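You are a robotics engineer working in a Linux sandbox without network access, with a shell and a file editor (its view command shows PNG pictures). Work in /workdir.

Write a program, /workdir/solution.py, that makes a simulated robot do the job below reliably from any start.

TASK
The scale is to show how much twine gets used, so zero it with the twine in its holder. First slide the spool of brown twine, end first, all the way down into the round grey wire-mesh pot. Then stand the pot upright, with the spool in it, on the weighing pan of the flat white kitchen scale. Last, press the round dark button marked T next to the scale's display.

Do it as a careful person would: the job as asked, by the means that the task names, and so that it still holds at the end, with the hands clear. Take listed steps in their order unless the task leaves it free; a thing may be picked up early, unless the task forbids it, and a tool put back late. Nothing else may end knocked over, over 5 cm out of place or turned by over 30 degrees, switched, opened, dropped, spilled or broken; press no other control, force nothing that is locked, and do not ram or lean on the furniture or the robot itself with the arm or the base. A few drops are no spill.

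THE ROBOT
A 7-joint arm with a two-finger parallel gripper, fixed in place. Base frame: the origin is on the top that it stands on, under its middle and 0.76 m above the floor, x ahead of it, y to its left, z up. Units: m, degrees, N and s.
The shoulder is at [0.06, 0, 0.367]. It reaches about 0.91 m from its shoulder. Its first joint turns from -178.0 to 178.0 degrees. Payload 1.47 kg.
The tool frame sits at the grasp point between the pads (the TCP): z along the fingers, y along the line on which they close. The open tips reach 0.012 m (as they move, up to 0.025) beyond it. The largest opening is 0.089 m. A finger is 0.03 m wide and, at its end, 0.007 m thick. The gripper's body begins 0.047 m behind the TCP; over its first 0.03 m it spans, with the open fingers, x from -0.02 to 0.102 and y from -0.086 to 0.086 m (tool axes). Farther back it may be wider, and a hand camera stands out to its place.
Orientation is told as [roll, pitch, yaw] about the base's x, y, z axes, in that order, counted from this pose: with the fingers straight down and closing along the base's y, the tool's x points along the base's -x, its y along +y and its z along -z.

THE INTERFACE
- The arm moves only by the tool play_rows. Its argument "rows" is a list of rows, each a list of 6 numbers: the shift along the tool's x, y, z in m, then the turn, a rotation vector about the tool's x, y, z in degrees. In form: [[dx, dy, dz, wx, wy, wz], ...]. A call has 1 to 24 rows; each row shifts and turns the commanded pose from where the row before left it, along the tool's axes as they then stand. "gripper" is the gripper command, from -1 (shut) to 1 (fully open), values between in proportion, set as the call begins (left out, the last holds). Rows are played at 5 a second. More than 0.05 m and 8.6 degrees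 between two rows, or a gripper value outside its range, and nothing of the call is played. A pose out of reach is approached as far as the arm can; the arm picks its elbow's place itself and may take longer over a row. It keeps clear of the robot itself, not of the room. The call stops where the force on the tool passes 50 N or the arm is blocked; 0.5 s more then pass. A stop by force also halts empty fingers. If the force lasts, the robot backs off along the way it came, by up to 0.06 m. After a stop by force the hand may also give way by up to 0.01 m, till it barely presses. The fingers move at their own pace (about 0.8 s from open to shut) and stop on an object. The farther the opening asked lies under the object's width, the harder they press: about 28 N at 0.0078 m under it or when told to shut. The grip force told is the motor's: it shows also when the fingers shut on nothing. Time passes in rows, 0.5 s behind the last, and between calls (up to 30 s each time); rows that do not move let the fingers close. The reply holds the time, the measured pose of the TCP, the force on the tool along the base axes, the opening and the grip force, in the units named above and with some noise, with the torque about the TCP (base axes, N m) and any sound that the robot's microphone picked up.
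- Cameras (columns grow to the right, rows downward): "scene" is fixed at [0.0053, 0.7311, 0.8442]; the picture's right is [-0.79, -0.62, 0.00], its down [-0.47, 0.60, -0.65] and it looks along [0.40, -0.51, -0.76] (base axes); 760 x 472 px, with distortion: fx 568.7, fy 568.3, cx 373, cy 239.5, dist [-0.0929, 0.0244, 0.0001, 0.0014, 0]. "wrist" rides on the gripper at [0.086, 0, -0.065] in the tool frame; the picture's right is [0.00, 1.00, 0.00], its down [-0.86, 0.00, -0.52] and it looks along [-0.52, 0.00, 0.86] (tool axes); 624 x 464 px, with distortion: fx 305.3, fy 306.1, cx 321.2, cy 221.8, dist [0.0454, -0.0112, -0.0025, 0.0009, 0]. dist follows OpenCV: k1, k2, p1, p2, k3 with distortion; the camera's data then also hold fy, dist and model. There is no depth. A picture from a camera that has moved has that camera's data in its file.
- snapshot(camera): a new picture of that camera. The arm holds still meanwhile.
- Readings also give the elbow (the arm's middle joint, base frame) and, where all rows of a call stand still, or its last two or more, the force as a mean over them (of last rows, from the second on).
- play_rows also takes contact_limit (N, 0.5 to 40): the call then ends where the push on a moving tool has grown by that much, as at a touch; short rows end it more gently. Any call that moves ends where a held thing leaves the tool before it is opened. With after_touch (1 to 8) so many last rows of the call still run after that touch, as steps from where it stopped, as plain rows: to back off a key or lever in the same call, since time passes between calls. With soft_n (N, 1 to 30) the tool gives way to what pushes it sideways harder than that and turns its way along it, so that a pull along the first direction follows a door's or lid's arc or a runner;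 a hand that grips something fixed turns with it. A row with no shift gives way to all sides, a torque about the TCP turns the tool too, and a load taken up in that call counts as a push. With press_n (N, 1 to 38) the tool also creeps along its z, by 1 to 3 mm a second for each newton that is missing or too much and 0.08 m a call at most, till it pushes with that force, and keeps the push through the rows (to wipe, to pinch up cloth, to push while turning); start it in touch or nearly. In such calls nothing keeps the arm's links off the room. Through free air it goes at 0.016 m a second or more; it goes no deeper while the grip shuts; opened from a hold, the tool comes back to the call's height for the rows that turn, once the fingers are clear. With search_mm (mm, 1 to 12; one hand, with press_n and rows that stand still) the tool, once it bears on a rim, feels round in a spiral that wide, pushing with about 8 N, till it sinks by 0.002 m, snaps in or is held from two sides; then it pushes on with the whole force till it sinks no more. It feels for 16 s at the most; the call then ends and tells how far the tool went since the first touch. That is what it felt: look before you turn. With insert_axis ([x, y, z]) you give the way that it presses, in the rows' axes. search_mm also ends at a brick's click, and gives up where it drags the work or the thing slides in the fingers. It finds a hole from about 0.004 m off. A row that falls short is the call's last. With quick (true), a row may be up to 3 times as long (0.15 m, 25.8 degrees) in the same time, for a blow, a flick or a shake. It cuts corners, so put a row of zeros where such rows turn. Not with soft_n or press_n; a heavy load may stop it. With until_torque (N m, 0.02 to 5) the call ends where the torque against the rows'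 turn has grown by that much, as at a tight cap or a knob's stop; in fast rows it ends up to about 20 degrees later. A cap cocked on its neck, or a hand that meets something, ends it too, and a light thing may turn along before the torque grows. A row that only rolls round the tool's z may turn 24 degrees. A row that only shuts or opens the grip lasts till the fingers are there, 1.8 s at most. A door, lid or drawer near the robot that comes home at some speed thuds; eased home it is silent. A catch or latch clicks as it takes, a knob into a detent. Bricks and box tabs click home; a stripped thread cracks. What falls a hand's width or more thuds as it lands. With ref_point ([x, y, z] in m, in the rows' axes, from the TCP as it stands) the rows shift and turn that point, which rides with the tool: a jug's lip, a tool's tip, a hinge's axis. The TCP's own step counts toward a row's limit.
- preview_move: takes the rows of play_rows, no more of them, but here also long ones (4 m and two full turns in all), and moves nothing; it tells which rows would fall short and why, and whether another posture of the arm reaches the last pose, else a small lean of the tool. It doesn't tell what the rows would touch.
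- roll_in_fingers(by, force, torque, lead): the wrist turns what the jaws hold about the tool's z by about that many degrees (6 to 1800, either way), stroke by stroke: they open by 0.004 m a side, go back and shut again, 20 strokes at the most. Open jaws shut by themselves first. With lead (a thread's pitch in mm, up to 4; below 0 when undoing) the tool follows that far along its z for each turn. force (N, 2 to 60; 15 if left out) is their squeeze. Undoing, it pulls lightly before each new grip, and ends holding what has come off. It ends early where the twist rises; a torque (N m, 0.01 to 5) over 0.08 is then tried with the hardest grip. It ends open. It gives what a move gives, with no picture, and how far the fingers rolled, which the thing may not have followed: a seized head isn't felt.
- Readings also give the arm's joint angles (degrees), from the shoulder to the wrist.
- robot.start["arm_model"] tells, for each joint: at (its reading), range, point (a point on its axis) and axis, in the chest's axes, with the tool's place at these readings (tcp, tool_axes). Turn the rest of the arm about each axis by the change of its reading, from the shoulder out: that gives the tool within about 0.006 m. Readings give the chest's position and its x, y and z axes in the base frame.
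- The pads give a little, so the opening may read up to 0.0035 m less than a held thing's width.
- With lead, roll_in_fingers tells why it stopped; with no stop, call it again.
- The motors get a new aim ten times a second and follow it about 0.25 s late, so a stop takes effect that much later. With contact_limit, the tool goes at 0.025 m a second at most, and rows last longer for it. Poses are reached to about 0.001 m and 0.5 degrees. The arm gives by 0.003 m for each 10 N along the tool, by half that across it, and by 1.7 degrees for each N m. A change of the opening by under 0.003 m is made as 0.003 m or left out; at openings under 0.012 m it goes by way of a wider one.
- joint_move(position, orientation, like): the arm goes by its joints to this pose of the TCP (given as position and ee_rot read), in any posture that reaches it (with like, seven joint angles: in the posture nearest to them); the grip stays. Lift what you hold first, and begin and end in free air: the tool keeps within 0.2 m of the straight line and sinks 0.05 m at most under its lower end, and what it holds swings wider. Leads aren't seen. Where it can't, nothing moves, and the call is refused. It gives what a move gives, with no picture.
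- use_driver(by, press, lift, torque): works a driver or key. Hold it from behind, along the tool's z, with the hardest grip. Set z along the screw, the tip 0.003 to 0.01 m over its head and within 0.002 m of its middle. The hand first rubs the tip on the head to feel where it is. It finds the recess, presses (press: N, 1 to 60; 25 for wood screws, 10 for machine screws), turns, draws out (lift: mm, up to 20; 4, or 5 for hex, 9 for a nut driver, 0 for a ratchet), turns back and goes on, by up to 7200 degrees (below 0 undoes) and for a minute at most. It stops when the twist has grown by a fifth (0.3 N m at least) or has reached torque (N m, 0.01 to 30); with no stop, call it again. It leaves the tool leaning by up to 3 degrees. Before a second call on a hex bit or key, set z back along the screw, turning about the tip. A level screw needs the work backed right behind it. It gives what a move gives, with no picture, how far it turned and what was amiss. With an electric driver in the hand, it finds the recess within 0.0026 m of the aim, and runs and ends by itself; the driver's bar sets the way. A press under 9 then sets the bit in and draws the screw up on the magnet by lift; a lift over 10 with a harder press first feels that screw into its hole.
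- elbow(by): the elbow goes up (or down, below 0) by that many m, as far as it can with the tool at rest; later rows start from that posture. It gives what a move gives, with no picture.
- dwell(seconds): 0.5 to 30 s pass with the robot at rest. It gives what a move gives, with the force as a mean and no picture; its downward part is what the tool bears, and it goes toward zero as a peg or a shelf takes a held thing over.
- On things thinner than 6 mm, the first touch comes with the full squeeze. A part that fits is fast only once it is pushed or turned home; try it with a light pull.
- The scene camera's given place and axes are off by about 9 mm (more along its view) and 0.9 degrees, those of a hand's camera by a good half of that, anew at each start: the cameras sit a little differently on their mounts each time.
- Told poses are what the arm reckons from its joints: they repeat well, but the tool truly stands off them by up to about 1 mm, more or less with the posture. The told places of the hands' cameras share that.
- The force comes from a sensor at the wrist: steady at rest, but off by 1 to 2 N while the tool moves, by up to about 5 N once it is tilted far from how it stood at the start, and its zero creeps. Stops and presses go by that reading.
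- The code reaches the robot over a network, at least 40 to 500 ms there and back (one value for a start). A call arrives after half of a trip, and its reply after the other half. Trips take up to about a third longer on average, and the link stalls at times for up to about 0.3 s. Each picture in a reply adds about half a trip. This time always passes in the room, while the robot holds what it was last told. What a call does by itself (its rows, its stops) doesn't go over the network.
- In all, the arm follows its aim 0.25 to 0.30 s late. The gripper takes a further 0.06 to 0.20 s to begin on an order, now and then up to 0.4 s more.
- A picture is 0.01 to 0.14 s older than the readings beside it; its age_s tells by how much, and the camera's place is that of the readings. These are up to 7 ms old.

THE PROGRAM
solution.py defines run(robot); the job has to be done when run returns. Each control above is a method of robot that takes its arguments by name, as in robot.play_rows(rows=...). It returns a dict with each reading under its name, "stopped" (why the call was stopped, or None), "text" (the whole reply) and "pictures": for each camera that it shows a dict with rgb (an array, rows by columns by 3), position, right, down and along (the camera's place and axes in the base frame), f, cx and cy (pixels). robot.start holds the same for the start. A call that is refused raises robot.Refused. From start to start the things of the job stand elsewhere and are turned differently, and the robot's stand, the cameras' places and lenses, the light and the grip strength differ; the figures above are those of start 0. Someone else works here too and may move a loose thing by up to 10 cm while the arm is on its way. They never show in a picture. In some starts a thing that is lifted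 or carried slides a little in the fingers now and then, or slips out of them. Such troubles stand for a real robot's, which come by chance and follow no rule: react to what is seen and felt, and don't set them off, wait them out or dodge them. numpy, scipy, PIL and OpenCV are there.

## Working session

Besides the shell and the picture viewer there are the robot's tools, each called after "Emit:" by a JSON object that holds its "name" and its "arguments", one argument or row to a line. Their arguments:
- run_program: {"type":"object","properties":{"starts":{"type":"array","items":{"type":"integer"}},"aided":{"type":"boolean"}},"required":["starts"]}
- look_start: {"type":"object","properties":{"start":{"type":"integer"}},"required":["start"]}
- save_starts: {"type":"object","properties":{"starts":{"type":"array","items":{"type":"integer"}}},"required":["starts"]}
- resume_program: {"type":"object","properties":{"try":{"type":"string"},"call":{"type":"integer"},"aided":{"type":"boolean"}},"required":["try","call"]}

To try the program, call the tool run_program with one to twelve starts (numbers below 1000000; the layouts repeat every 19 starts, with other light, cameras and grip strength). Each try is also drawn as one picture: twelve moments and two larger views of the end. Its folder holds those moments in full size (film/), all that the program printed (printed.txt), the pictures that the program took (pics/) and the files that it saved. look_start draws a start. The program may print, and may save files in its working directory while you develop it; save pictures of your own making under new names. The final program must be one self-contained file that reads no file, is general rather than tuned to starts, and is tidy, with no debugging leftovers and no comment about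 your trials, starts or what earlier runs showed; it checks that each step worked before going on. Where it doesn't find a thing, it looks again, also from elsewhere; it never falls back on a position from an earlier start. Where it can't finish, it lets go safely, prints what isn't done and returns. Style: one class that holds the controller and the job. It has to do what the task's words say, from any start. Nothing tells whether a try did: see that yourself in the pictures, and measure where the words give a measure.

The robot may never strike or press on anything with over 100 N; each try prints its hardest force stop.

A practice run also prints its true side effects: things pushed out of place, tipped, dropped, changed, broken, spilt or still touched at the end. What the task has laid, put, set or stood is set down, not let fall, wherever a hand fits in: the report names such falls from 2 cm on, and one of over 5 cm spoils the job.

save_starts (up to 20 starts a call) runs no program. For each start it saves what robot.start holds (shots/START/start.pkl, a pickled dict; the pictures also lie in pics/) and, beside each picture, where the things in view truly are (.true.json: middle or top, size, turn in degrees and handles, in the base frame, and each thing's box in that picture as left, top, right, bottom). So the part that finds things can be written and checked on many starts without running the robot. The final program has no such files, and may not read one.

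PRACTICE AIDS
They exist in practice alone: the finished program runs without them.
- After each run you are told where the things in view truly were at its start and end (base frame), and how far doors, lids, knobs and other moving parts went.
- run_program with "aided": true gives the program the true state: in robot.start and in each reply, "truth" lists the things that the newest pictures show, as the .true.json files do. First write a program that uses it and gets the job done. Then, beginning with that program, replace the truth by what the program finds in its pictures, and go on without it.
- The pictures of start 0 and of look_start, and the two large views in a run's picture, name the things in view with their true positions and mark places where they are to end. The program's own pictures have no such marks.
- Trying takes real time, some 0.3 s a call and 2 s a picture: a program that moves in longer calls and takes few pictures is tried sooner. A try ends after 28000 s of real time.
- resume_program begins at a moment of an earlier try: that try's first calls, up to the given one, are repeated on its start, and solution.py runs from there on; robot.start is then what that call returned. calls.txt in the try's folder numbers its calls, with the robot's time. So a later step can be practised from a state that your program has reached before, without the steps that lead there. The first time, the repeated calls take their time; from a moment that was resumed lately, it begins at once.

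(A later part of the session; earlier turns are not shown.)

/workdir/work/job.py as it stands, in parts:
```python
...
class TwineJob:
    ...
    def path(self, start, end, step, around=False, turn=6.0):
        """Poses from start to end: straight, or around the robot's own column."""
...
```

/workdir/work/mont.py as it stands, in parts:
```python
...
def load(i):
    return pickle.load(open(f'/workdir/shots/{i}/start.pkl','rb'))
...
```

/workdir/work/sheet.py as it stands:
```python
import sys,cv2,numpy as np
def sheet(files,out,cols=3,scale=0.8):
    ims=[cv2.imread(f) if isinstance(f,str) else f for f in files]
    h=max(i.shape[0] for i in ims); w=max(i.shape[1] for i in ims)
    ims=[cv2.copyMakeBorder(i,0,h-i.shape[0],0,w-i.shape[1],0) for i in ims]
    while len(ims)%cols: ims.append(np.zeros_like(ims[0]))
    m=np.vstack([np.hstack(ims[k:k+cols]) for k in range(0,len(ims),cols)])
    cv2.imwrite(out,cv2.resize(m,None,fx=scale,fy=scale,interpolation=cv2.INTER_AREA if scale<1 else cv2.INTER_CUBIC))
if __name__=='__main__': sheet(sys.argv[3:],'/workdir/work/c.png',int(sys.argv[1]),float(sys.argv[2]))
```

Emit:
{"name": "run_program", "arguments": {
  "starts": [190,194,195,196,197,198,199,200,201,202,203,204]
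}}

```text
start 190: the program ran to its end; ended at 292 s after 161 calls; force stops 0; side effects: none; picture: runs/024_start190/film.png
truly, at the start (base frame, m): cord spool middle [0.212, 0.221, 0.056], turned -154.0 degrees; pen pot middle [0.379, 0.479, 0.049], turned 74.0 degrees; kitchen scale pan top [0.535, 0.56, 0.018], turned 45.0 degrees; kitchen scale tare button middle [0.647, 0.525, 0.019], slid to -0.0 (shut 0.0, open 0.002); red and white braid middle [-0.153, 0.359, 0.087], its own corners [[-0.073, 0.212, 0.003], [-0.047, 0.223, 0.003], [-0.204, 0.44, 0.03], [-0.223, 0.419, 0.029]], 63% lying open; flat-back pearl middle [-0.018, 0.586, 0.006], turned 45.0 degrees; flat-back pearl middle [0.001, 0.622, 0.006], turned 45.0 degrees; flat-back pearl middle [0.038, 0.638, 0.006], turned 45.0 degrees; ribbon rose middle [-0.051, 0.603, 0.01], turned 139.0 degrees; ribbon rose middle [-0.037, 0.629, 0.01], turned 152.0 degrees; flat-back pearl middle [0.046, 0.661, 0.006], turned 45.0 degrees; ribbon rose middle [-0.006, 0.663, 0.01], turned 78.0 degrees; trim tray middle [-0.01, 0.661, 0.009], turned 45.0 degrees; flat-back pearl middle [0.078, 0.676, 0.006], turned 45.0 degrees; clothes peg middle [0.16, 0.666, 0.005], turned -175.0 degrees; peg jaw middle [0.155, 0.672, 0.005], turned to -0.0 degrees (shut 0.0, open 14.0)
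truly, at the end (base frame, m): cord spool middle [0.537, 0.563, 0.078], turned 30.0 degrees; pen pot middle [0.536, 0.562, 0.067], turned 64.0 degrees; kitchen scale tare button middle [0.647, 0.525, 0.019], slid to -0.0 (shut 0.0, open 0.002); kitchen scale middle [0.547, 0.547, 0.009], turned 45.0 degrees; green and white spare braid middle [0.318, 0.537, 0.003], its own corners [[0.505, 0.704, 0.003], [0.485, 0.724, 0.003], [0.132, 0.37, 0.003], [0.151, 0.351, 0.003]], 100% lying open; length of red ribbon middle [0.294, 0.583, 0.0], its own corners [[0.432, 0.728, 0.0], [0.422, 0.737, 0.0], [0.157, 0.437, 0.0], [0.167, 0.428, 0.0]], 100% lying open; length of white cord middle [0.232, 0.614, 0.002]; clothes peg middle [0.16, 0.666, 0.005], turned -175.0 degrees
truly, parts that move: kitchen scale tare button slides from 0 (shut) to 2 (open) mm: -0 at the start, -0 to -0 on the way, -0 at the end; peg jaw turns from 0 (shut) to 14 (open) degrees: -0 at the start, -0 to -0 on the way, -0 at the end; peg jaw turns from 0 (shut) to 14 (open) degrees: -0 at the start, -0 to -0 on the way, -0 at the end; peg jaw turns from 0 (shut) to 14 (open) degrees: -0 at the start, -0 to -0 on the way, -0 at the end; peg jaw turns from 0 (shut) to 14 (open) degrees: -0 at the start, -0 to -0 on the way, -0 at the end
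Done: the spool is in the pot, the pot is on the pan, and the scale is zeroed.

start 194: the program ran to its end; ended at 135 s after 68 calls; force stops 0; side effects: none; picture: runs/024_start194/film.png
truly, at the start (base frame, m): cord spool middle [0.252, 0.047, 0.056], turned -124.0 degrees; pen pot middle [0.631, -0.052, 0.049], turned -118.0 degrees; kitchen scale pan top [0.845, 0.018, 0.018], turned 0.0 degrees; kitchen scale tare button middle [0.9, -0.086, 0.019], slid to -0.0 (shut 0.0, open 0.002); loaded glue stick middle [0.231, 0.268, 0.113], slid to 0.0 (shut 0.0, open 0.1); red and white braid middle [0.445, 0.362, 0.087], its own corners [[0.399, 0.202, 0.003], [0.425, 0.191, 0.003], [0.467, 0.455, 0.03], [0.439, 0.454, 0.029]], 63% lying open; unfinished rope basket middle [0.411, 0.397, 0.089], turned -178.0 degrees; glue gun middle [0.238, 0.305, 0.066], turned 0.0 degrees; glue gun trigger middle [0.237, 0.295, 0.045], turned to -0.0 degrees (shut 0.0, open 22.0); feed collar middle [0.212, 0.314, 0.081], slid to -0.0 (shut 0.0, open 0.006)
truly, at the end (base frame, m): cord spool middle [0.847, 0.02, 0.078], turned -127.0 degrees; pen pot middle [0.846, 0.02, 0.067], turned -106.0 degrees; kitchen scale pan top [0.845, 0.018, 0.018], turned 0.0 degrees; kitchen scale tare button middle [0.9, -0.086, 0.019], slid to -0.0 (shut 0.0, open 0.002); kitchen scale middle [0.845, 0.0, 0.009], turned 0.0 degrees; green and white spare braid middle [0.905, 0.155, 0.003], its own corners [[1.155, 0.141, 0.003], [1.155, 0.169, 0.003], [0.655, 0.169, 0.003], [0.655, 0.141, 0.003]], 100% lying open; length of red ribbon middle [0.92, 0.204, 0.0], its own corners [[1.12, 0.21, 0.0], [1.119, 0.223, 0.0], [0.72, 0.198, 0.0], [0.721, 0.185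, 0.0]], 100% lying open; length of white cord middle [0.898, 0.27, 0.002]
truly, parts that move: kitchen scale tare button slides from 0 (shut) to 2 (open) mm: -0 at the start, -0 to -0 on the way, -0 at the end; loaded glue stick slides from 0 (shut) to 100 (open) mm: 0 at the start, 0 to 0 on the way, 0 at the end; glue gun trigger turns from 0 (shut) to 22 (open) degrees: -0 at the start, -0 to -0 on the way, -0 at the end; feed collar slides from 0 (shut) to 6 (open) mm: -0 at the start, -0 to -0 on the way, -0 at the end; wire stand turns from 0 (shut) to 70 (open) degrees: -0 at the start, -0 to -0 on the way, -0 at the end
Done: the spool is in the pot, the pot is on the pan, and the scale is zeroed.

start 195: the program ran to its end; ended at 151 s after 68 calls; force stops 0; side effects: none; picture: runs/024_start195/film.png
truly, at the start (base frame, m): cord spool middle [0.429, 0.32, 0.056], turned -62.0 degrees; pen pot middle [0.297, 0.359, 0.049], turned 7.0 degrees; kitchen scale pan top [0.497, 0.522, 0.018], turned 45.0 degrees; kitchen scale tare button middle [0.609, 0.487, 0.019], slid to -0.0 (shut 0.0, open 0.002); green and white spare braid middle [0.318, 0.537, 0.003], its own corners [[0.505, 0.704, 0.003], [0.485, 0.724, 0.003], [0.132, 0.37, 0.003], [0.151, 0.351, 0.003]], 100% lying open; length of red ribbon middle [0.294, 0.583, 0.0], its own corners [[0.432, 0.728, 0.0], [0.422, 0.737, 0.0], [0.157, 0.437, 0.0], [0.167, 0.428, 0.0]], 100% lying open; length of white cord middle [0.232, 0.614, 0.002]; kitchen scale middle [0.509, 0.509, 0.009], turned 45.0 degrees; clothes peg middle [0.16, 0.666, 0.005], turned -175.0 degrees; red and white braid middle [-0.153, 0.359, 0.087], its own corners [[-0.073, 0.212, 0.003],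 [-0.047, 0.223, 0.003], [-0.204, 0.44, 0.03], [-0.223, 0.419, 0.029]], 63% lying open; peg jaw middle [0.155, 0.672, 0.005], turned to -0.0 degrees (shut 0.0, open 14.0)
truly, at the end (base frame, m): cord spool middle [0.496, 0.517, 0.078], turned -55.0 degrees; pen pot middle [0.495, 0.52, 0.067], turned -2.0 degrees; kitchen scale tare button middle [0.609, 0.487, 0.019], slid to -0.0 (shut 0.0, open 0.002); kitchen scale middle [0.509, 0.509, 0.009], turned 45.0 degrees; green and white spare braid middle [0.318, 0.537, 0.003], its own corners [[0.505, 0.704, 0.003], [0.485, 0.724, 0.003], [0.132, 0.37, 0.003], [0.151, 0.351, 0.003]], 100% lying open; length of red ribbon middle [0.294, 0.583, 0.0], its own corners [[0.432, 0.728, 0.0], [0.422, 0.737, 0.0], [0.157, 0.437, 0.0], [0.167, 0.428, 0.0]], 100% lying open; length of white cord middle [0.232, 0.614, 0.002]; clothes peg middle [0.16, 0.666, 0.005], turned -175.0 degrees; peg jaw middle [0.155, 0.672, 0.005], turned to -0.0 degrees (shut 0.0, open 14.0)
truly, parts that move: kitchen scale tare button slides from 0 (shut) to 2 (open) mm: -0 at the start, -0 to -0 on the way, -0 at the end; peg jaw turns from 0 (shut) to 14 (open) degrees: -0 at the start, -0 to -0 on the way, -0 at the end; peg jaw turns from 0 (shut) to 14 (open) degrees: -0 at the start, -0 to -0 on the way, -0 at the end; peg jaw turns from 0 (shut) to 14 (open) degrees: -0 at the start, -0 to -0 on the way, -0 at the end
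Done: the spool is in the pot, the pot is on the pan, and the scale is zeroed.

start 196: the program ran to its end; ended at 128 s after 69 calls; force stops 0; side effects: none; picture: runs/024_start196/film.png
truly, at the start (base frame, m): cord spool middle [0.429, -0.149, 0.056], turned -17.0 degrees; pen pot middle [0.375, -0.314, 0.049], turned 173.0 degrees; kitchen scale pan top [0.51, -0.484, 0.018], turned -45.0 degrees; kitchen scale tare button middle [0.475, -0.597, 0.019], slid to -0.0 (shut 0.0, open 0.002); red and white braid middle [0.429, 0.082, 0.087], its own corners [[0.283, 0.002, 0.003], [0.294, -0.024, 0.003], [0.511, 0.133, 0.03], [0.49, 0.152, 0.029]], 63% lying open; unfinished rope basket middle [0.43, 0.132, 0.089], turned 137.0 degrees; flat-back pearl middle [0.657, -0.053, 0.006], turned -45.0 degrees; flat-back pearl middle [0.692, -0.071, 0.006], turned -45.0 degrees; ribbon rose middle [0.674, -0.019, 0.01], turned 49.0 degrees; flat-back pearl middle [0.709, -0.109, 0.006], turned -45.0 degrees; green and white spare braid middle [0.608, -0.389, 0.003], its own corners [[0.775, -0.575, 0.003], [0.795, -0.555, 0.003], [0.441, -0.202, 0.003], [0.422, -0.222, 0.003]], 100% lying open; length of white cord middle [0.685, -0.303, 0.002]; ribbon rose middle [0.699, -0.033, 0.01], turned 62.0 degrees; flat-back pearl middle [0.732, -0.116, 0.006], turned -45.0 degrees; length of red ribbon middle [0.654, -0.365, 0.0], its own corners [[0.799, -0.502, 0.0], [0.808, -0.492, 0.0], [0.508, -0.227, 0.0], [0.499, -0.237, 0.0]], 100% lying open; clothes peg middle [0.736, -0.23, 0.005], turned 95.0 degrees
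truly, at the end (base frame, m): cord spool middle [0.509, -0.485, 0.078], turned -49.0 degrees; pen pot middle [0.509, -0.484, 0.067], turned 167.0 degrees; kitchen scale tare button middle [0.475, -0.597, 0.019], slid to -0.0 (shut 0.0, open 0.002); kitchen scale middle [0.497, -0.497, 0.009], turned -45.0 degrees; green and white spare braid middle [0.608, -0.389, 0.003], its own corners [[0.775, -0.575, 0.003], [0.795, -0.555, 0.003], [0.441, -0.202, 0.003], [0.422, -0.222, 0.003]], 100% lying open; length of red ribbon middle [0.654, -0.365, 0.0], its own corners [[0.799, -0.502, 0.0], [0.808, -0.492, 0.0], [0.508, -0.227, 0.0], [0.499, -0.237, 0.0]], 100% lying open; length of white cord middle [0.685, -0.303, 0.002]; clothes peg middle [0.736, -0.23, 0.005], turned 95.0 degrees
truly, parts that move: kitchen scale tare button slides from 0 (shut) to 2 (open) mm: -0 at the start, -0 to 1.2 on the way, -0 at the end; loaded glue stick slides from 0 (shut) to 100 (open) mm: 0 at the start, 0 to 0 on the way, 0 at the end; peg jaw turns from 0 (shut) to 14 (open) degrees: -0 at the start, -0 to -0 on the way, -0 at the end; glue gun switch slides from 0 (shut) to 7 (open) mm: 7 at the start, 7 to 7 on the way, 7 at the end; glue gun trigger turns from 0 (shut) to 22 (open) degrees: -0 at the start, -0 to -0 on the way, -0 at the end; feed collar slides from 0 (shut) to 6 (open) mm: -0 at the start, -0 to -0 on the way, -0 at the end; wire stand turns from 0 (shut) to 70 (open) degrees: -0 at the start, -0 to -0 on the way, -0 at the end
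Done: the spool is in the pot, the pot is on the pan, and the scale is zeroed.

start 197: the program ran to its end; ended at 129 s after 73 calls; force stops 0; side effects: none; picture: runs/024_start197/film.png
truly, at the start (base frame, m): cord spool middle [0.282, -0.088, 0.056], turned -31.0 degrees; pen pot middle [0.386, -0.092, 0.049], turned -99.0 degrees; kitchen scale pan top [0.749, 0.018, 0.018], turned 0.0 degrees; kitchen scale tare button middle [0.804, -0.086, 0.019], slid to -0.0 (shut 0.0, open 0.002)
truly, at the end (base frame, m): cord spool middle [0.745, 0.019, 0.078], turned -6.0 degrees; pen pot middle [0.747, 0.02, 0.067], turned -78.0 degrees; kitchen scale tare button middle [0.804, -0.086, 0.019], slid to -0.0 (shut 0.0, open 0.002); kitchen scale middle [0.749, 0.0, 0.009], turned 0.0 degrees; green and white spare braid middle [0.605, 0.155, 0.003], its own corners [[0.855, 0.141, 0.003], [0.855, 0.169, 0.003], [0.355, 0.169, 0.003], [0.355, 0.141, 0.003]], 100% lying open; length of red ribbon middle [0.62, 0.204, 0.0], its own corners [[0.82, 0.21, 0.0], [0.819, 0.223, 0.0], [0.42, 0.198, 0.0], [0.421, 0.185, 0.0]], 100% lying open; length of white cord middle [0.598, 0.27, 0.002]; clothes peg middle [0.583, 0.358, 0.005], turned 140.0 degrees; peg jaw middle [0.584, 0.366, 0.005], turned to -0.0 degrees (shut 0.0, open 14.0)
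truly, parts that move: kitchen scale tare button slides from 0 (shut) to 2 (open) mm: -0 at the start, -0 to 1.5 on the way, -0 at the end; peg jaw turns from 0 (shut) to 14 (open) degrees: -0 at the start, -0 to -0 on the way, -0 at the end; peg jaw turns from 0 (shut) to 14 (open) degrees: -0 at the start, -0 to -0 on the way, -0 at the end; peg jaw turns from 0 (shut) to 14 (open) degrees: -0 at the start, -0 to -0 on the way, -0 at the end
Done: the spool is in the pot, the pot is on the pan, and the scale is zeroed.

start 198: the program ran to its end; ended at 254 s after 123 calls; force stops 0; side effects: none; picture: runs/024_start198/film.png
truly, at the start (base frame, m): cord spool middle [0.315, -0.344, 0.056], turned -142.0 degrees; pen pot middle [0.468, -0.348, 0.049], turned 134.0 degrees; kitchen scale pan top [0.576, -0.551, 0.018], turned -45.0 degrees; kitchen scale tare button middle [0.542, -0.663, 0.019], slid to -0.0 (shut 0.0, open 0.002); red and white braid middle [0.429, 0.082, 0.087], its own corners [[0.283, 0.002, 0.003], [0.294, -0.024, 0.003], [0.511, 0.133, 0.03], [0.49, 0.152, 0.029]], 63% lying open; flat-back pearl middle [0.657, -0.053, 0.006], turned -45.0 degrees; unfinished rope basket middle [0.43, 0.131, 0.089], turned 137.0 degrees; ribbon rose middle [0.674, -0.019, 0.01], turned 49.0 degrees; flat-back pearl middle [0.692, -0.071, 0.006], turned -45.0 degrees; ribbon rose middle [0.699, -0.033, 0.01], turned 62.0 degrees; flat-back pearl middle [0.709, -0.109, 0.006], turned -45.0 degrees; ribbon bow middle [0.715, 0.008, 0.008], turned -17.0 degrees; ribbon rose middle [0.733, -0.064, 0.01], turned -12.0 degrees; trim tray middle [0.732, -0.06, 0.009], turned -45.0 degrees; flat-back pearl middle [0.732, -0.117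, 0.006], turned -45.0 degrees; ribbon bow middle [0.756, -0.029, 0.008], turned -62.0 degrees
truly, at the end (base frame, m): cord spool middle [0.578, -0.549, 0.078], turned -135.0 degrees; pen pot middle [0.577, -0.55, 0.067], turned 127.0 degrees; kitchen scale pan top [0.576, -0.551, 0.018], turned -45.0 degrees; kitchen scale tare button middle [0.542, -0.663, 0.019], slid to -0.0 (shut 0.0, open 0.002); kitchen scale middle [0.564, -0.564, 0.009], turned -45.0 degrees; green and white spare braid middle [0.608, -0.389, 0.003], its own corners [[0.775, -0.576, 0.003], [0.795, -0.556, 0.003], [0.441, -0.202, 0.003], [0.421, -0.222, 0.003]], 100% lying open; length of red ribbon middle [0.653, -0.365, 0.0], its own corners [[0.799, -0.502, 0.0], [0.808, -0.492, 0.0], [0.508, -0.227, 0.0], [0.499, -0.237, 0.0]], 100% lying open; length of white cord middle [0.685, -0.303, 0.002]; clothes peg middle [0.736, -0.23, 0.005], turned 95.0 degrees; peg jaw middle [0.743, -0.225, 0.005], turned to -0.0 degrees (shut 0.0, open 14.0)
truly, parts that move: kitchen scale tare button slides from 0 (shut) to 2 (open) mm: -0 at the start, -0 to -0 on the way, -0 at the end; peg jaw turns from 0 (shut) to 14 (open) degrees: -0 at the start, -0 to -0 on the way, -0 at the end; peg jaw turns from 0 (shut) to 14 (open) degrees: -0 at the start, -0 to -0 on the way, -0 at the end; peg jaw turns from 0 (shut) to 14 (open) degrees: -0 at the start, -0 to -0 on the way, -0 at the end; loaded glue stick slides from 0 (shut) to 100 (open) mm: 0 at the start, 0 to 0 on the way, 0 at the end
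Done: the spool is in the pot, the pot is on the pan, and the scale is zeroed.

start 199: the program ran to its end; ended at 131 s after 69 calls; force stops 0; side effects: none; picture: runs/024_start199/film.png
truly, at the start (base frame, m): cord spool middle [0.279, 0.351, 0.056], turned 94.0 degrees; pen pot middle [0.361, 0.27, 0.049], turned -3.0 degrees; kitchen scale pan top [0.546, 0.571, 0.018], turned 45.0 degrees; kitchen scale tare button middle [0.658, 0.537, 0.019], slid to -0.0 (shut 0.0, open 0.002); green and white spare braid middle [0.318, 0.537, 0.003], its own corners [[0.505, 0.704, 0.003], [0.485, 0.724, 0.003], [0.132, 0.371, 0.003], [0.151, 0.351, 0.003]], 100% lying open; length of red ribbon middle [0.294, 0.583, 0.0], its own corners [[0.432, 0.728, 0.0], [0.422, 0.737, 0.0], [0.157, 0.437, 0.0], [0.167, 0.428, 0.0]], 100% lying open; length of white cord middle [0.232, 0.614, 0.002]; red and white braid middle [-0.153, 0.359, 0.087], its own corners [[-0.073, 0.212, 0.003], [-0.047, 0.223, 0.003], [-0.204, 0.44, 0.03], [-0.223, 0.419, 0.029]], 63% lying open; clothes peg middle [0.159, 0.666, 0.005], turned -175.0 degrees; peg jaw middle [0.154, 0.672, 0.005], turned to -0.0 degrees (shut 0.0, open 14.0)
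truly, at the end (base frame, m): cord spool middle [0.547, 0.569, 0.078], turned 67.0 degrees; pen pot middle [0.546, 0.57, 0.067], turned 5.0 degrees; kitchen scale tare button middle [0.658, 0.537, 0.019], slid to -0.0 (shut 0.0, open 0.002); kitchen scale middle [0.559, 0.559, 0.009], turned 45.0 degrees; green and white spare braid middle [0.318, 0.537, 0.003], its own corners [[0.505, 0.704, 0.003], [0.485, 0.724, 0.003], [0.132, 0.371, 0.003], [0.151, 0.351, 0.003]], 100% lying open; length of red ribbon middle [0.294, 0.583, 0.0], its own corners [[0.432, 0.728, 0.0], [0.422, 0.737, 0.0], [0.157, 0.437, 0.0], [0.167, 0.428, 0.0]], 100% lying open; length of white cord middle [0.232, 0.614, 0.002]
truly, parts that move: kitchen scale tare button slides from 0 (shut) to 2 (open) mm: -0 at the start, -0 to -0 on the way, -0 at the end; peg jaw turns from 0 (shut) to 14 (open) degrees: -0 at the start, -0 to -0 on the way, -0 at the end; peg jaw turns from 0 (shut) to 14 (open) degrees: -0 at the start, -0 to -0 on the way, -0 at the end; peg jaw turns from 0 (shut) to 14 (open) degrees: -0 at the start, -0 to -0 on the way, -0 at the end
Done: the spool is in the pot, the pot is on the pan, and the scale is zeroed.

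start 200: the program ran to its end; ended at 178 s after 100 calls; force stops 0; side effects: none; picture: runs/024_start200/film.png
truly, at the start (base frame, m): cord spool middle [0.232, 0.017, 0.056], turned -49.0 degrees; pen pot middle [0.581, -0.011, 0.049], turned -95.0 degrees; kitchen scale pan top [0.805, 0.018, 0.018], turned 0.0 degrees; kitchen scale tare button middle [0.86, -0.086, 0.019], slid to -0.0 (shut 0.0, open 0.002)
truly, at the end (base frame, m): cord spool middle [0.804, 0.016, 0.078], turned -61.0 degrees; pen pot middle [0.804, 0.017, 0.067], turned -93.0 degrees; kitchen scale pan top [0.805, 0.018, 0.018], turned 0.0 degrees; kitchen scale tare button middle [0.86, -0.086, 0.019], slid to -0.0 (shut 0.0, open 0.002); kitchen scale middle [0.805, 0.0, 0.009], turned 0.0 degrees; green and white spare braid middle [0.805, 0.155, 0.003], its own corners [[1.055, 0.141, 0.003], [1.055, 0.169, 0.003], [0.555, 0.169, 0.003], [0.555, 0.141, 0.003]], 100% lying open; length of red ribbon middle [0.82, 0.204, 0.0], its own corners [[1.02, 0.21, 0.0], [1.019, 0.223, 0.0], [0.62, 0.198, 0.0], [0.621, 0.185, 0.0]], 100% lying open; length of white cord middle [0.798, 0.27, 0.002]; clothes peg middle [0.783, 0.358, 0.005], turned 140.0 degrees
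truly, parts that move: kitchen scale tare button slides from 0 (shut) to 2 (open) mm: -0 at the start, -0 to -0 on the way, -0 at the end; loaded glue stick slides from 0 (shut) to 100 (open) mm: 0 at the start, 0 to 0 on the way, 0 at the end; glue gun trigger turns from 0 (shut) to 22 (open) degrees: -0 at the start, -0 to -0 on the way, -0 at the end; feed collar slides from 0 (shut) to 6 (open) mm: -0 at the start, -0 to -0 on the way, -0 at the end; wire stand turns from 0 (shut) to 70 (open) degrees: -0 at the start, -0 to -0 on the way, -0 at the end; glue gun switch slides from 0 (shut) to 7 (open) mm: 7 at the start, 7 to 7 on the way, 7 at the end
Done: the spool is in the pot, the pot is on the pan, and the scale is zeroed.

start 201: the program ran to its end; ended at 254 s after 152 calls; force stops 0; side effects: none; picture: runs/024_start201/film.png
truly, at the start (base frame, m): cord spool middle [0.343, -0.159, 0.056], turned 158.0 degrees; pen pot middle [0.155, -0.264, 0.049], turned 100.0 degrees; kitchen scale pan top [0.519, -0.493, 0.018], turned -45.0 degrees; kitchen scale tare button middle [0.484, -0.605, 0.019], slid to -0.0 (shut 0.0, open 0.002); kitchen scale middle [0.506, -0.505, 0.009], turned -45.0 degrees
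truly, at the end (base frame, m): cord spool middle [0.519, -0.491, 0.078], turned 152.0 degrees; pen pot middle [0.516, -0.492, 0.067], turned 121.0 degrees; kitchen scale tare button middle [0.484, -0.605, 0.019], slid to -0.0 (shut 0.0, open 0.002); kitchen scale middle [0.506, -0.505, 0.009], turned -45.0 degrees; green and white spare braid middle [0.644, -0.424, 0.003], its own corners [[0.811, -0.611, 0.003], [0.83, -0.591, 0.003], [0.477, -0.237, 0.003], [0.457, -0.257, 0.003]], 100% lying open; length of red ribbon middle [0.689, -0.4, 0.0], its own corners [[0.834, -0.537, 0.0], [0.843, -0.527, 0.0], [0.543, -0.263, 0.0], [0.535, -0.272, 0.0]], 100% lying open; length of white cord middle [0.72, -0.338, 0.002]
truly, parts that move: kitchen scale tare button slides from 0 (shut) to 2 (open) mm: -0 at the start, -0 to -0 on the way, -0 at the end; loaded glue stick slides from 0 (shut) to 100 (open) mm: 0 at the start, 0 to 0 on the way, 0 at the end; glue gun switch slides from 0 (shut) to 7 (open) mm: 7 at the start, 7 to 7 on the way, 7 at the end; glue gun trigger turns from 0 (shut) to 22 (open) degrees: -0 at the start, -0 to -0 on the way, -0 at the end; feed collar slides from 0 (shut) to 6 (open) mm: -0 at the start, -0 to -0 on the way, -0 at the end; wire stand turns from 0 (shut) to 70 (open) degrees: -0 at the start, -0 to -0 on the way, -0 at the end
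Done: the spool is in the pot, the pot is on the pan, and the scale is zeroed.

start 202: the program ran to its end; ended at 130 s after 70 calls; force stops 0; side effects: none; picture: runs/024_start202/film.png
truly, at the start (base frame, m): cord spool middle [0.424, 0.309, 0.056], turned -80.0 degrees; pen pot middle [0.26, 0.344, 0.049], turned 42.0 degrees; kitchen scale pan top [0.547, 0.572, 0.018], turned 45.0 degrees; kitchen scale tare button middle [0.659, 0.537, 0.019], slid to -0.0 (shut 0.0, open 0.002); flat-back pearl middle [-0.018, 0.586, 0.006], turned 45.0 degrees; flat-back pearl middle [0.001, 0.622, 0.006], turned 45.0 degrees; flat-back pearl middle [0.038, 0.638, 0.006], turned 45.0 degrees; ribbon rose middle [-0.051, 0.603, 0.01], turned 139.0 degrees; ribbon rose middle [-0.037, 0.629, 0.01], turned 152.0 degrees; flat-back pearl middle [0.046, 0.661, 0.006], turned 45.0 degrees; ribbon rose middle [-0.006, 0.663, 0.01], turned 78.0 degrees; trim tray middle [-0.01, 0.661, 0.009], turned 45.0 degrees; flat-back pearl middle [0.078, 0.676, 0.006], turned 45.0 degrees; red and white braid middle [-0.153, 0.359, 0.087], its own corners [[-0.073, 0.212, 0.003], [-0.047, 0.223, 0.003], [-0.204, 0.44, 0.03], [-0.223, 0.419, 0.029]], 63% lying open; ribbon bow middle [0.032, 0.709, 0.008], turned 160.0 degrees; clothes peg middle [0.16, 0.666, 0.005], turned -175.0 degrees
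truly, at the end (base frame, m): cord spool middle [0.546, 0.569, 0.078], turned -70.0 degrees; pen pot middle [0.545, 0.571, 0.067], turned 35.0 degrees; kitchen scale tare button middle [0.659, 0.537, 0.019], slid to -0.0 (shut 0.0, open 0.002); kitchen scale middle [0.559, 0.559, 0.009], turned 45.0 degrees; green and white spare braid middle [0.318, 0.537, 0.003], its own corners [[0.505, 0.704, 0.003], [0.485, 0.724, 0.003], [0.132, 0.37, 0.003], [0.151, 0.351, 0.003]], 100% lying open; length of red ribbon middle [0.294, 0.583, 0.0], its own corners [[0.432, 0.728, 0.0], [0.422, 0.737, 0.0], [0.157, 0.437, 0.0], [0.167, 0.428, 0.0]], 100% lying open; length of white cord middle [0.232, 0.614, 0.002]
truly, parts that move: kitchen scale tare button slides from 0 (shut) to 2 (open) mm: -0 at the start, -0 to -0 on the way, -0 at the end; peg jaw turns from 0 (shut) to 14 (open) degrees: -0 at the start, -0 to -0 on the way, -0 at the end
Done: the spool is in the pot, the pot is on the pan, and the scale is zeroed.

start 203: the program ran to its end; ended at 131 s after 70 calls; force stops 0; side effects: none; picture: runs/024_start203/film.png
truly, at the start (base frame, m): cord spool middle [0.258, 0.06, 0.056], turned 165.0 degrees; pen pot middle [0.323, 0.161, 0.049], turned 47.0 degrees; kitchen scale pan top [0.544, 0.499, 0.018], turned 45.0 degrees; kitchen scale tare button middle [0.656, 0.464, 0.019], slid to -0.0 (shut 0.0, open 0.002)
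truly, at the end (base frame, m): cord spool middle [0.545, 0.501, 0.078], turned -168.0 degrees; pen pot middle [0.543, 0.501, 0.067], turned 63.0 degrees; kitchen scale tare button middle [0.656, 0.464, 0.019], slid to -0.0 (shut 0.0, open 0.002); kitchen scale middle [0.556, 0.486, 0.009], turned 45.0 degrees; green and white spare braid middle [0.53, 0.679, 0.003], its own corners [[0.717, 0.846, 0.003], [0.697, 0.865, 0.003], [0.344, 0.512, 0.003], [0.363, 0.492, 0.003]], 100% lying open; length of red ribbon middle [0.506, 0.724, 0.0], its own corners [[0.644, 0.869, 0.0], [0.634, 0.878, 0.0], [0.369, 0.579, 0.0], [0.379, 0.57, 0.0]], 100% lying open; length of white cord middle [0.444, 0.755, 0.002]; clothes peg middle [0.372, 0.807, 0.005], turned -175.0 degrees; peg jaw middle [0.366, 0.813, 0.005], turned to -0.0 degrees (shut 0.0, open 14.0)
truly, parts that move: kitchen scale tare button slides from 0 (shut) to 2 (open) mm: -0 at the start, -0 to -0 on the way, -0 at the end; loaded glue stick slides from 0 (shut) to 100 (open) mm: 0 at the start, 0 to 0 on the way, 0 at the end; glue gun trigger turns from 0 (shut) to 22 (open) degrees: -0 at the start, -0 to -0 on the way, -0 at the end; glue gun switch slides from 0 (shut) to 7 (open) mm: 7 at the start, 7 to 7 on the way, 7 at the end; peg jaw turns from 0 (shut) to 14 (open) degrees: -0 at the start, -0 to -0 on the way, -0 at the end; peg jaw turns from 0 (shut) to 14 (open) degrees: -0 at the start, -0 to -0 on the way, -0 at the end; peg jaw turns from 0 (shut) to 14 (open) degrees: -0 at the start, -0 to -0 on the way, -0 at the end
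Done: the spool is in the pot, the pot is on the pan, and the scale is zeroed.

start 204: the program ran to its end; ended at 124 s after 68 calls; force stops 0; side effects: none; picture: runs/024_start204/film.png
truly, at the start (base frame, m): cord spool middle [0.195, 0.195, 0.056], turned 77.0 degrees; pen pot middle [0.354, 0.424, 0.049], turned 4.0 degrees; kitchen scale pan top [0.55, 0.576, 0.018], turned 45.0 degrees; kitchen scale tare button middle [0.663, 0.541, 0.019], slid to -0.0 (shut 0.0, open 0.002); red and white braid middle [-0.153, 0.359, 0.087], its own corners [[-0.073, 0.212, 0.003], [-0.047, 0.223, 0.003], [-0.204, 0.44, 0.03], [-0.223, 0.419, 0.029]], 63% lying open; green and white spare braid middle [0.318, 0.537, 0.003], its own corners [[0.505, 0.704, 0.003], [0.485, 0.724, 0.003], [0.132, 0.371, 0.003], [0.151, 0.351, 0.003]], 100% lying open; length of white cord middle [0.232, 0.614, 0.002]; length of red ribbon middle [0.294, 0.583, 0.0], its own corners [[0.432, 0.728, 0.0], [0.422, 0.737, 0.0], [0.157, 0.437, 0.0], [0.167, 0.428, 0.0]], 100% lying open; flat-back pearl middle [0.038, 0.638, 0.006], turned 45.0 degrees; clothes peg middle [0.159, 0.666, 0.005], turned -175.0 degrees; peg jaw middle [0.154, 0.672, 0.005], turned to -0.0 degrees (shut 0.0, open 14.0); unfinished rope basket middle [-0.202, 0.359, 0.089], turned -133.0 degrees; ribbon rose middle [-0.052, 0.603, 0.01], turned 139.0 degrees; ribbon rose middle [-0.037, 0.629, 0.01], turned 152.0 degrees; ribbon rose middle [-0.006, 0.663, 0.01], turned 78.0 degrees; trim tray middle [-0.011, 0.661, 0.009], turned 45.0 degrees
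truly, at the end (base frame, m): cord spool middle [0.548, 0.573, 0.078], turned 92.0 degrees; pen pot middle [0.549, 0.574, 0.067], turned -6.0 degrees; kitchen scale tare button middle [0.663, 0.541, 0.019], slid to -0.0 (shut 0.0, open 0.002); kitchen scale middle [0.563, 0.563, 0.009], turned 45.0 degrees; green and white spare braid middle [0.318, 0.537, 0.003], its own corners [[0.505, 0.704, 0.003], [0.485, 0.724, 0.003], [0.132, 0.371, 0.003], [0.151, 0.351, 0.003]], 100% lying open; length of red ribbon middle [0.294, 0.583, 0.0], its own corners [[0.432, 0.728, 0.0], [0.422, 0.737, 0.0], [0.157, 0.437, 0.0], [0.167, 0.428, 0.0]], 100% lying open; length of white cord middle [0.232, 0.614, 0.002]
truly, parts that move: kitchen scale tare button slides from 0 (shut) to 2 (open) mm: -0 at the start, -0 to -0 on the way, -0 at the end; peg jaw turns from 0 (shut) to 14 (open) degrees: -0 at the start, -0 to -0 on the way, -0 at the end; peg jaw turns from 0 (shut) to 14 (open) degrees: -0 at the start, -0 to -0 on the way, -0 at the end; peg jaw turns from 0 (shut) to 14 (open) degrees: -0 at the start, -0 to -0 on the way, -0 at the end; loaded glue stick slides from 0 (shut) to 100 (open) mm: 0 at the start, 0 to 0 on the way, 0 at the end; peg jaw turns from 0 (shut) to 14 (open) degrees: -0 at the start, -0 to -0 on the way, -0 at the end
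Done: the spool is in the pot, the pot is on the pan, and the scale is zeroed.
```

```bash
cd /workdir; python3 work/ev.py runs/024_* | sed 's/\(~pv \)\+/~pv /g' | cut -c1-600
```

```text
024_start190 P cal W P S plan-5/5,0 st0.0 pickF P S(z0.0) planNone/ plan-40/-61,0 st0.93 again(z0.0) pickF P S(z0.0) planNone/ plan55/-60,31 st0.98 again(z0.0) st0.95 down P S plan0/1,0 st0.99 SLIP carryF P S plan0/1,0 st0.99 SLIP carryF P S plan0/-2,0 st0.99 held past.78 slideT P in.85 plan10/4,0 st0.6 down P in.93 W click v displT P in.93
024_start194 P cal W P S plan-20/-4,0 st1.0 held past.82 slideT P in.83 plan25/-5,0 st0.67 down P in.94 W click v displT P in.94
024_start195 P cal W P S plan0/-1,0 st0.99 held past.80 slideT P in.88 plan0/3,0 st0.65 down P in.85 W click v displT P in.86
024_start196 P cal W P S plan0/2,0 st0.98 held past.78 slideT P in.87 plan0/5,0 st0.61 down P in.83 W click v displT P in.84
024_start197 P cal W P in.29(z0.83) S plan-10/2,0 st0.97 held past.83 slideT P in.89 plan0/-4,0 st0.45 down P in.87 W click v displT P in.86
024_start198 P cal W P S plan0/4,0 st0.37 pickF P S(z0.0) planNone/ plan-40/-15,0 st0.95 again(z0.0) pickF P S(z0.0) planNone/ plan55/-15,-15 st0.99 again(z0.0) st0.97 down P S plan0/2,0 st0.99 held past.76 slideT P in.87 plan15/1,0 st0.69 down P in.90 W click v displT P in.90
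024_start199 P cal W P S plan0/22,0 st0.97 held past.75 slideT P in.87 plan15/-2,0 st0.6 down P in.88 W click v displT P in.89
024_start200 P cal W P S plan-25/5,0 st1.0 held past.73 slideT P in.88 plan15/1,0 st0.7 SLIP carryF P in.80 plan15/0,0 st0.69 SLIP pickF P in.88 plan15/0,0 st0.7 down P in.89 W click v displT P in.88
024_start201 P cal W P S plan0/-1,0 st0.96 SLIP pickF P S plan0/-1,0 st0.96 held past.75 slideT P in.87 plan0/0,0 st0.5 SLIP pickF P in.87 plan0/0,0 st0.5 SLIP carryF P in.82 plan0/-3,0 st0.54 SLIP carryF P in.87 plan0/3,0 st0.62 SLIP carryF P in.81 plan0/-2,0 st0.6 down P in.81 W click v displT P in.81
024_start202 P cal W P S plan0/0,0 st0.97 held past.76 slideT P in.88 plan15/0,0 st0.64 down P in.90 W click v displT P in.90
024_start203 P cal W P in.32(z0.74) S plan-15/3,0 st0.97 held past.82 slideT P in.85 plan0/-2,0 st0.46 down P in.91 W click v displT P in.91
024_start204 P cal W P S plan-10/-25,0 st0.99 held past.82 slideT P in.88 plan15/5,0 st0.61 down P in.93 W click v displT P in.93
```

```bash
cd /workdir; grep -a -B3 "left the tool" runs/024_start201/out.txt runs/024_start200/out.txt | grep -a play_ | cut -c6-200; python3 - <<'E'
import pickle,sys,cv2,glob
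sys.path.insert(0,'work')
from sheet import sheet
ims=[]
for f in sorted(glob.glob('runs/024_*/log.pkl')):
    e=pickle.load(open(f,'rb'))[-2]
    im=cv2.cvtColor(e['pic']['rgb'],cv2.COLOR_RGB2BGR); cv2.putText(im,f.split('/')[1][9:]+' '+e['tag'][:12],(5,25),0,0.9,(0,255,255),2); ims.append(im[:340,60:560])
sheet(ims,'work/c.png',4,0.75)
E
```

```text
024_start201/out.txt-    #25 play_ 49.0 [0.3413, -0.1583, 0.1057] [0.2, -0.1, 150.1] F [0.4, 0.2, 0.2] w 0.0648 27.2 q [-29, 4, -1, 159, 0, 18, 1]  
024_start201/out.txt:    #26 play_ 50.6 [0.3415, -0.1577, 0.1407] [0.2, -0.1, 150.1] F [0.2, 0.3, -0.1] w 0.0522 0.1 q [-28, -4, -1, 159, -1, 26, 1] stopped in row 3: the held thing left the tool
024_start201/out.txt-    #61 play_ 108.7 [0.1562, -0.2641, 0.0866] [0.0, 0.4, 110.0] F [-0.2, 0.7, 1.8] w 0.0784 28.6 q [-48, 3, -21, 167, 7, 10, -5]  
024_start201/out.txt:    #62 play_ 109.9 [0.1569, -0.2644, 0.1222] [0.0, 0.4, 110.0] F [0.1, 0.3, -0.2] w 0.067 0.1 q [-49, -8, -23, 167, -9, 20, 6] stopped in row 3: the held thing left the tool
024_start201/out.txt-    #76 play_ 131.2 [0.1586, -0.265, 0.0868] [0.0, -0.1, 110.0] F [0.2, 0.3, 0.2] w 0.0777 27.9 q [-45, 4, -22, 166, 7, 11, -5]  
024_start201/out.txt-    #77 play_ 132.4 [0.1588, -0.2647, 0.1219] [0.0, -0.2, 110.0] F [0.2, 0.1, -2.7] w 0.0773 28.0 q [-47, -8, -25, 167, -9, 20, 7]  
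024_start201/out.txt:    #78 play_ 136.1 [0.3508, -0.4284, 0.1198] [0.4, 0.0, 124.1] F [0.1, 0.0, -0.1] w 0.067 0.1 q [-41, 28, -15, 117, 12, 36, -8] stopped in row 16: the held thing left the to
024_start201/out.txt-    #92 play_ 157.4 [0.3284, -0.4071, 0.0872] [0.0, 0.0, 120.0] F [0.4, 0.2, 0.6] w 0.0795 27.9 q [-41, 29, -15, 124, 15, 28, -7]  
024_start201/out.txt-    #93 play_ 158.7 [0.3282, -0.4064, 0.1215] [-0.1, 0.0, 120.0] F [0.2, -0.1, -2.8] w 0.0795 27.9 q [-40, 24, -17, 124, 12, 33, -6]  
024_start201/out.txt:    #94 play_ 160.6 [0.4253, -0.4582, 0.1318] [0.0, 0.0, 126.8] F [0.2, 0.1, -0.1] w 0.067 0.0 q [-40, 37, -14, 99, 12, 45, -6] stopped in row 7: the held thing left the tool
024_start201/out.txt-    #110 play_ 184.2 [0.3743, -0.4201, 0.0873] [0.1, -0.1, 130.0] F [0.5, -0.3, -0.2] w 0.0773 27.7 q [-40, 34, -13, 115, 13, 33, -12]  
024_start201/out.txt-    #111 play_ 185.4 [0.3738, -0.4196, 0.1217] [0.0, -0.2, 130.0] F [0.2, 0.1, -3.0] w 0.0773 27.3 q [-39, 29, -14, 116, 12, 37, -11]  
024_start201/out.txt:    #112 play_ 188.2 [0.4929, -0.4825, 0.135] [0.2, -0.1, 132.3] F [-0.1, 0.2, 0.9] w 0.0673 1.0 q [-39, 48, -12, 79, 11, 54, -6] stopped in row 9: the held thing left the to
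024_start200/out.txt-    #44 play_ 85.4 [0.5777, -0.012, 0.0862] [-0.3, 15.3, -180.0] F [0.5, -0.6, 0.0] w 0.0795 27.5 q [-1, 29, 0, 131, 4, 5, -5]  
024_start200/out.txt-    #45 play_ 86.6 [0.5774, -0.0119, 0.1214] [-0.2, 15.2, -179.9] F [0.1, -0.2, -3.1] w 0.0795 28.6 q [-1, 23, 0, 132, 4, 10, -5]  
024_start200/out.txt:    #46 play_ 88.8 [0.6921, 0.0005, 0.1312] [0.0, 15.2, -179.2] F [-0.1, -0.3, -0.3] w 0.0677 0.0 q [1, 37, -1, 104, 2, 24, -3] stopped in row 8: the held thing left the tool
024_start200/out.txt-    #60 play_ 110.5 [0.6511, -0.0024, 0.086] [-0.2, 14.9, -179.8] F [0.1, 0.0, 0.5] w 0.0795 28.1 q [1, 38, -1, 113, 3, 14, -3]  
024_start200/out.txt:    #61 play_ 111.8 [0.6506, -0.0026, 0.1208] [-0.2, 14.9, -179.8] F [-0.1, -0.2, -0.4] w 0.0677 0.1 q [1, 33, -1, 114, 3, 18, -3] stopped in row 3: the held thing left the t
```

View /workdir/work/c.png

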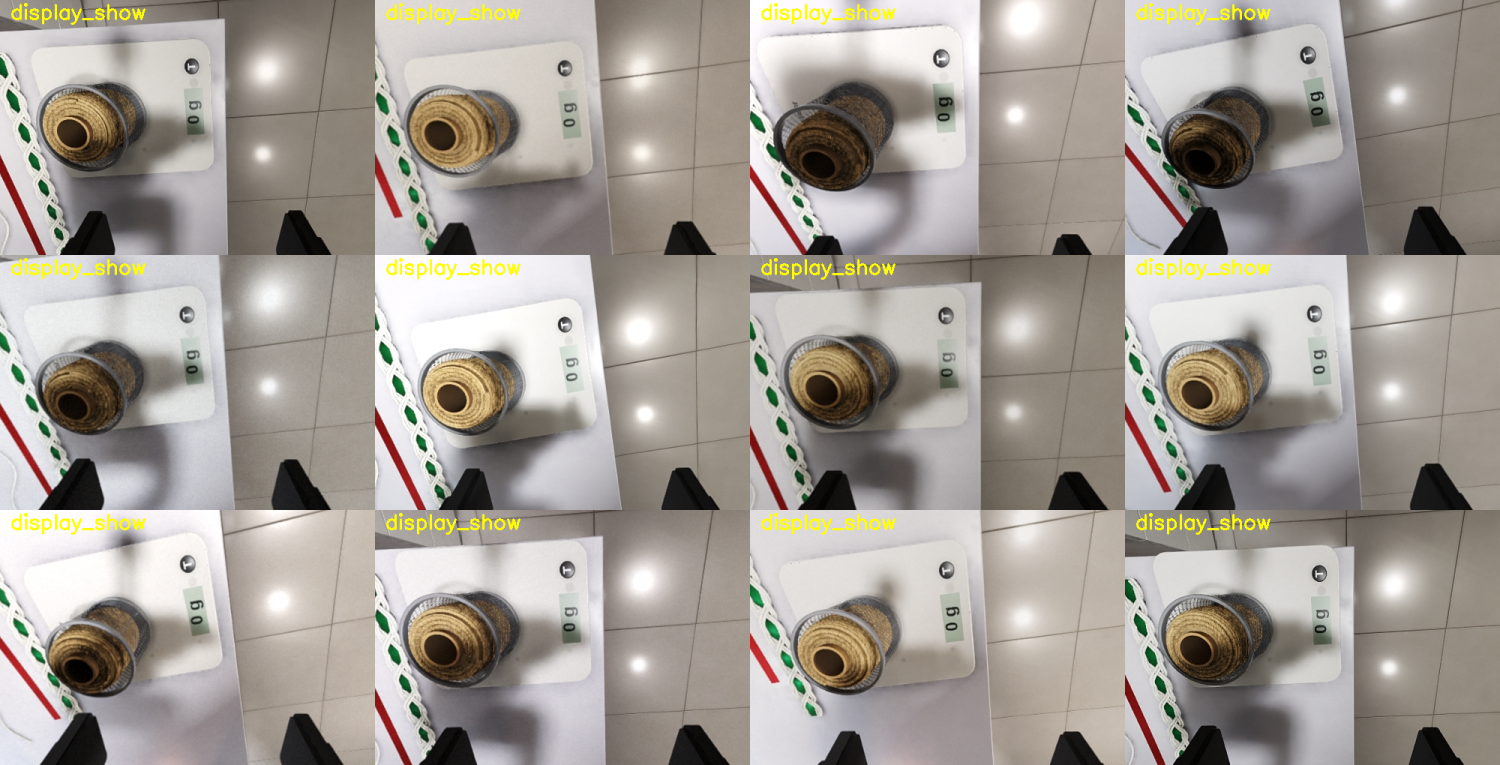

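```bash
cd /workdir; for r in 024_start190 024_start198 020_start3; do grep -a -B2 -A12 "'lean', -40" runs/$r/out.txt | grep -av "preview" | cut -c1-185; echo; done
```

```text
locate spool [0.296 0.18  0.032] ax [ 0.91 -0.42  0.  ] m 0.95  (2s)
plan_pick ('spool', None) (0s)
plan_pick ('spool', ('lean', -40, 'spins', -61, 0)) (4s)
    #32 play_ 65.2 [0.2709, 0.1924, 0.2406] [0.3, 50.0, 155.6] F [0.3, -0.1, 0.3] w 0.0888 0.0 q [27, -35, 50, 166, -32, 49, 119]  
    #33 play_ 70.6 [0.272, 0.1919, 0.1206] [0.4, 50.0, 155.7] F [-0.1, -0.2, 0.4] w 0.0888 0.0 q [-32, -24, 108, 162, -55, 33, 152]  
    #34 play_ 72.8 [0.2713, 0.1917, 0.0905] [0.4, 49.9, 155.8] F [0.0, -0.3, 0.6] w 0.0888 0.1 q [-52, -26, 127, 159, -62, 33, 162]  
    #35 pic 11 wrist look_again<pick
still_there (True, 0.93) (0s)
look_again spool [0.296 0.18  0.032] ax [ 0.91 -0.42  0.  ] m 0.95  (0s)
    #36 play_ 73.9 [0.2714, 0.1916, 0.0906] [0.4, 49.9, 155.7] F [-0.1, -0.3, 0.7] w 0.0888 0.1 q [-51, -26, 127, 159, -62, 33, 162]  
    #37 play_ 77.0 [0.2962, 0.1801, 0.0475] [0.4, 49.7, 155.7] F [0.3, -0.5, 1.7] w 0.0888 0.1 q [-66, -37, 136, 154, -75, 25, 174] stopped in row 12: the force on the tool changed by a
    #38 play_ 78.8 [0.2649, 0.194, 0.1021] [0.4, 49.8, 155.7] F [0.1, -0.2, 0.5] w 0.0888 0.0 q [-57, -18, 133, 159, -65, 40, 162]  
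pick False (4s)
    #39 play_ 80.3 [0.2642, 0.1939, 0.2401] [0.3, 49.8, 155.7] F [0.0, -0.2, 0.2] w 0.0888 0.0 q [-58, 29, 138, 161, -64, 83, 146]  
    #40 play_ 81.6 [0.2628, 0.1932, 0.3304] [0.2, 49.8, 155.7] F [0.3, -0.3, 0.4] w 0.0888 0.1 q [-60, 42, 149, 155, -59, 100, 136]  

locate spool [ 0.279 -0.272  0.032] ax [ 0.41 -0.91  0.  ] m 0.95  (2s)
plan_pick ('spool', None) (0s)
plan_pick ('spool', ('lean', -40, 'spins', -15, 0)) (4s)
    #35 play_ 74.7 [0.268, -0.2462, 0.2406] [-0.2, 50.0, 113.7] F [-0.2, 0.2, -0.4] w 0.0887 0.1 q [-47, -39, -8, 175, -118, 15, 123]  
    #36 play_ 80.3 [0.268, -0.2459, 0.1206] [0.0, 49.9, 113.8] F [0.1, 0.1, 0.1] w 0.0887 0.2 q [-24, 0, -17, 170, -149, 41, 173]  
    #37 play_ 82.4 [0.2684, -0.2466, 0.091] [0.0, 50.0, 113.8] F [-0.1, 0.0, 0.0] w 0.0887 0.1 q [-54, 10, 15, 168, -151, 49, 176]  
    #38 pic 11 wrist look_again<pick
still_there (True, 0.95) (0s)
look_again spool [ 0.279 -0.272  0.032] ax [ 0.41 -0.91  0.  ] m 0.95  (0s)
    #39 play_ 84.0 [0.2682, -0.2465, 0.0911] [0.0, 49.9, 113.8] F [0.0, -0.1, -0.1] w 0.0887 0.1 q [-54, 10, 14, 168, -151, 49, 176]  
    #40 play_ 87.2 [0.2795, -0.2716, 0.0481] [0.1, 49.8, 113.9] F [-0.3, 0.0, 1.6] w 0.0887 0.1 q [-59, 25, 14, 161, -156, 57, 175] stopped in row 12: the force on the tool changed by a
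    #41 play_ 89.3 [0.2646, -0.2391, 0.101] [0.0, 49.9, 113.8] F [0.2, -0.2, -0.2] w 0.0887 0.1 q [-57, 6, 18, 170, -150, 47, 175]  
    #42 play_ 90.5 [0.2667, -0.2411, 0.1033] [0.0, 49.9, 113.8] F [0.0, 0.1, -0.1] w 0.0887 0.0 q [-57, 5, 18, 170, -150, 46, 175]  
pick False (5s)
    #43 play_ 92.1 [0.2665, -0.2404, 0.2395] [0.0, 49.9, 113.8] F [0.1, -0.2, 0.1] w 0.0887 0.0 q [-68, -39, 19, 171, -133, 3, 151]  

locate spool [ 0.341 -0.206  0.032] ax [ 0.98 -0.21  0.  ] m 0.95 err [-3.5  0.6 -0.5] tilt 90 (1s)
plan_pick ('spool', None) (0s)
plan_pick ('spool', ('lean', -40, 'spins', 24, 0)) (4s)
    #35 play_ 73.4 [0.3129, -0.2004, 0.239] [0.5, 50.0, 168.5] F [0.0, 0.9, 0.2] w 0.0888 0.2 q [-6, -65, -94, 176, -97, 15, 5]  
    #36 play_ 78.9 [0.3134, -0.2004, 0.1201] [0.5, 50.0, 168.6] F [-0.4, 0.9, 0.7] w 0.0888 0.0 q [8, -82, -130, 163, -140, 23, 16]  
    #37 play_ 80.8 [0.3129, -0.2008, 0.09] [0.5, 50.0, 168.6] F [0.0, 0.8, 1.3] w 0.0888 0.1 q [9, -86, -135, 159, -145, 23, 16]  
    #38 pic 11 wrist look_again<pick
still_there (True, 0.94) (0s)
look_again spool [ 0.341 -0.206  0.032] ax [ 0.98 -0.21  0.  ] m 0.95 err [-3.5  0.6 -0.5] tilt 90 (0s)
    #39 play_ 82.0 [0.3128, -0.2008, 0.0901] [0.5, 50.0, 168.6] F [-0.1, 0.9, 1.3] w 0.0888 0.1 q [9, -86, -135, 159, -145, 23, 16]  
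    #40 play_ 85.2 [0.3407, -0.2061, 0.0457] [0.5, 49.9, 168.6] F [-0.6, 0.7, 0.5] w 0.0888 0.1 q [14, -98, -140, 152, -152, 27, 16] stopped in row 13: the force on the tool changed by 
    #41 play_ 87.1 [0.3066, -0.1993, 0.1005] [0.5, 50.0, 168.5] F [-0.4, 0.9, 0.6] w 0.0888 0.1 q [8, -84, -134, 161, -143, 21, 15]  
pick False (4s)
    #42 play_ 88.8 [0.3065, -0.1994, 0.2397] [0.0, 49.9, 168.4] F [-0.4, 1.0, 0.7] w 0.0888 0.1 q [-9, -57, -91, 178, -87, 7, -2]  
    #43 play_ 93.0 [0.2386, -0.3553, 0.2399] [-0.1, -0.2, 117.0] F [0.2, -0.2, 0.1] w 0.0888 0.0 q [18, -31, -77, 137, -37, 57, 28]  
```

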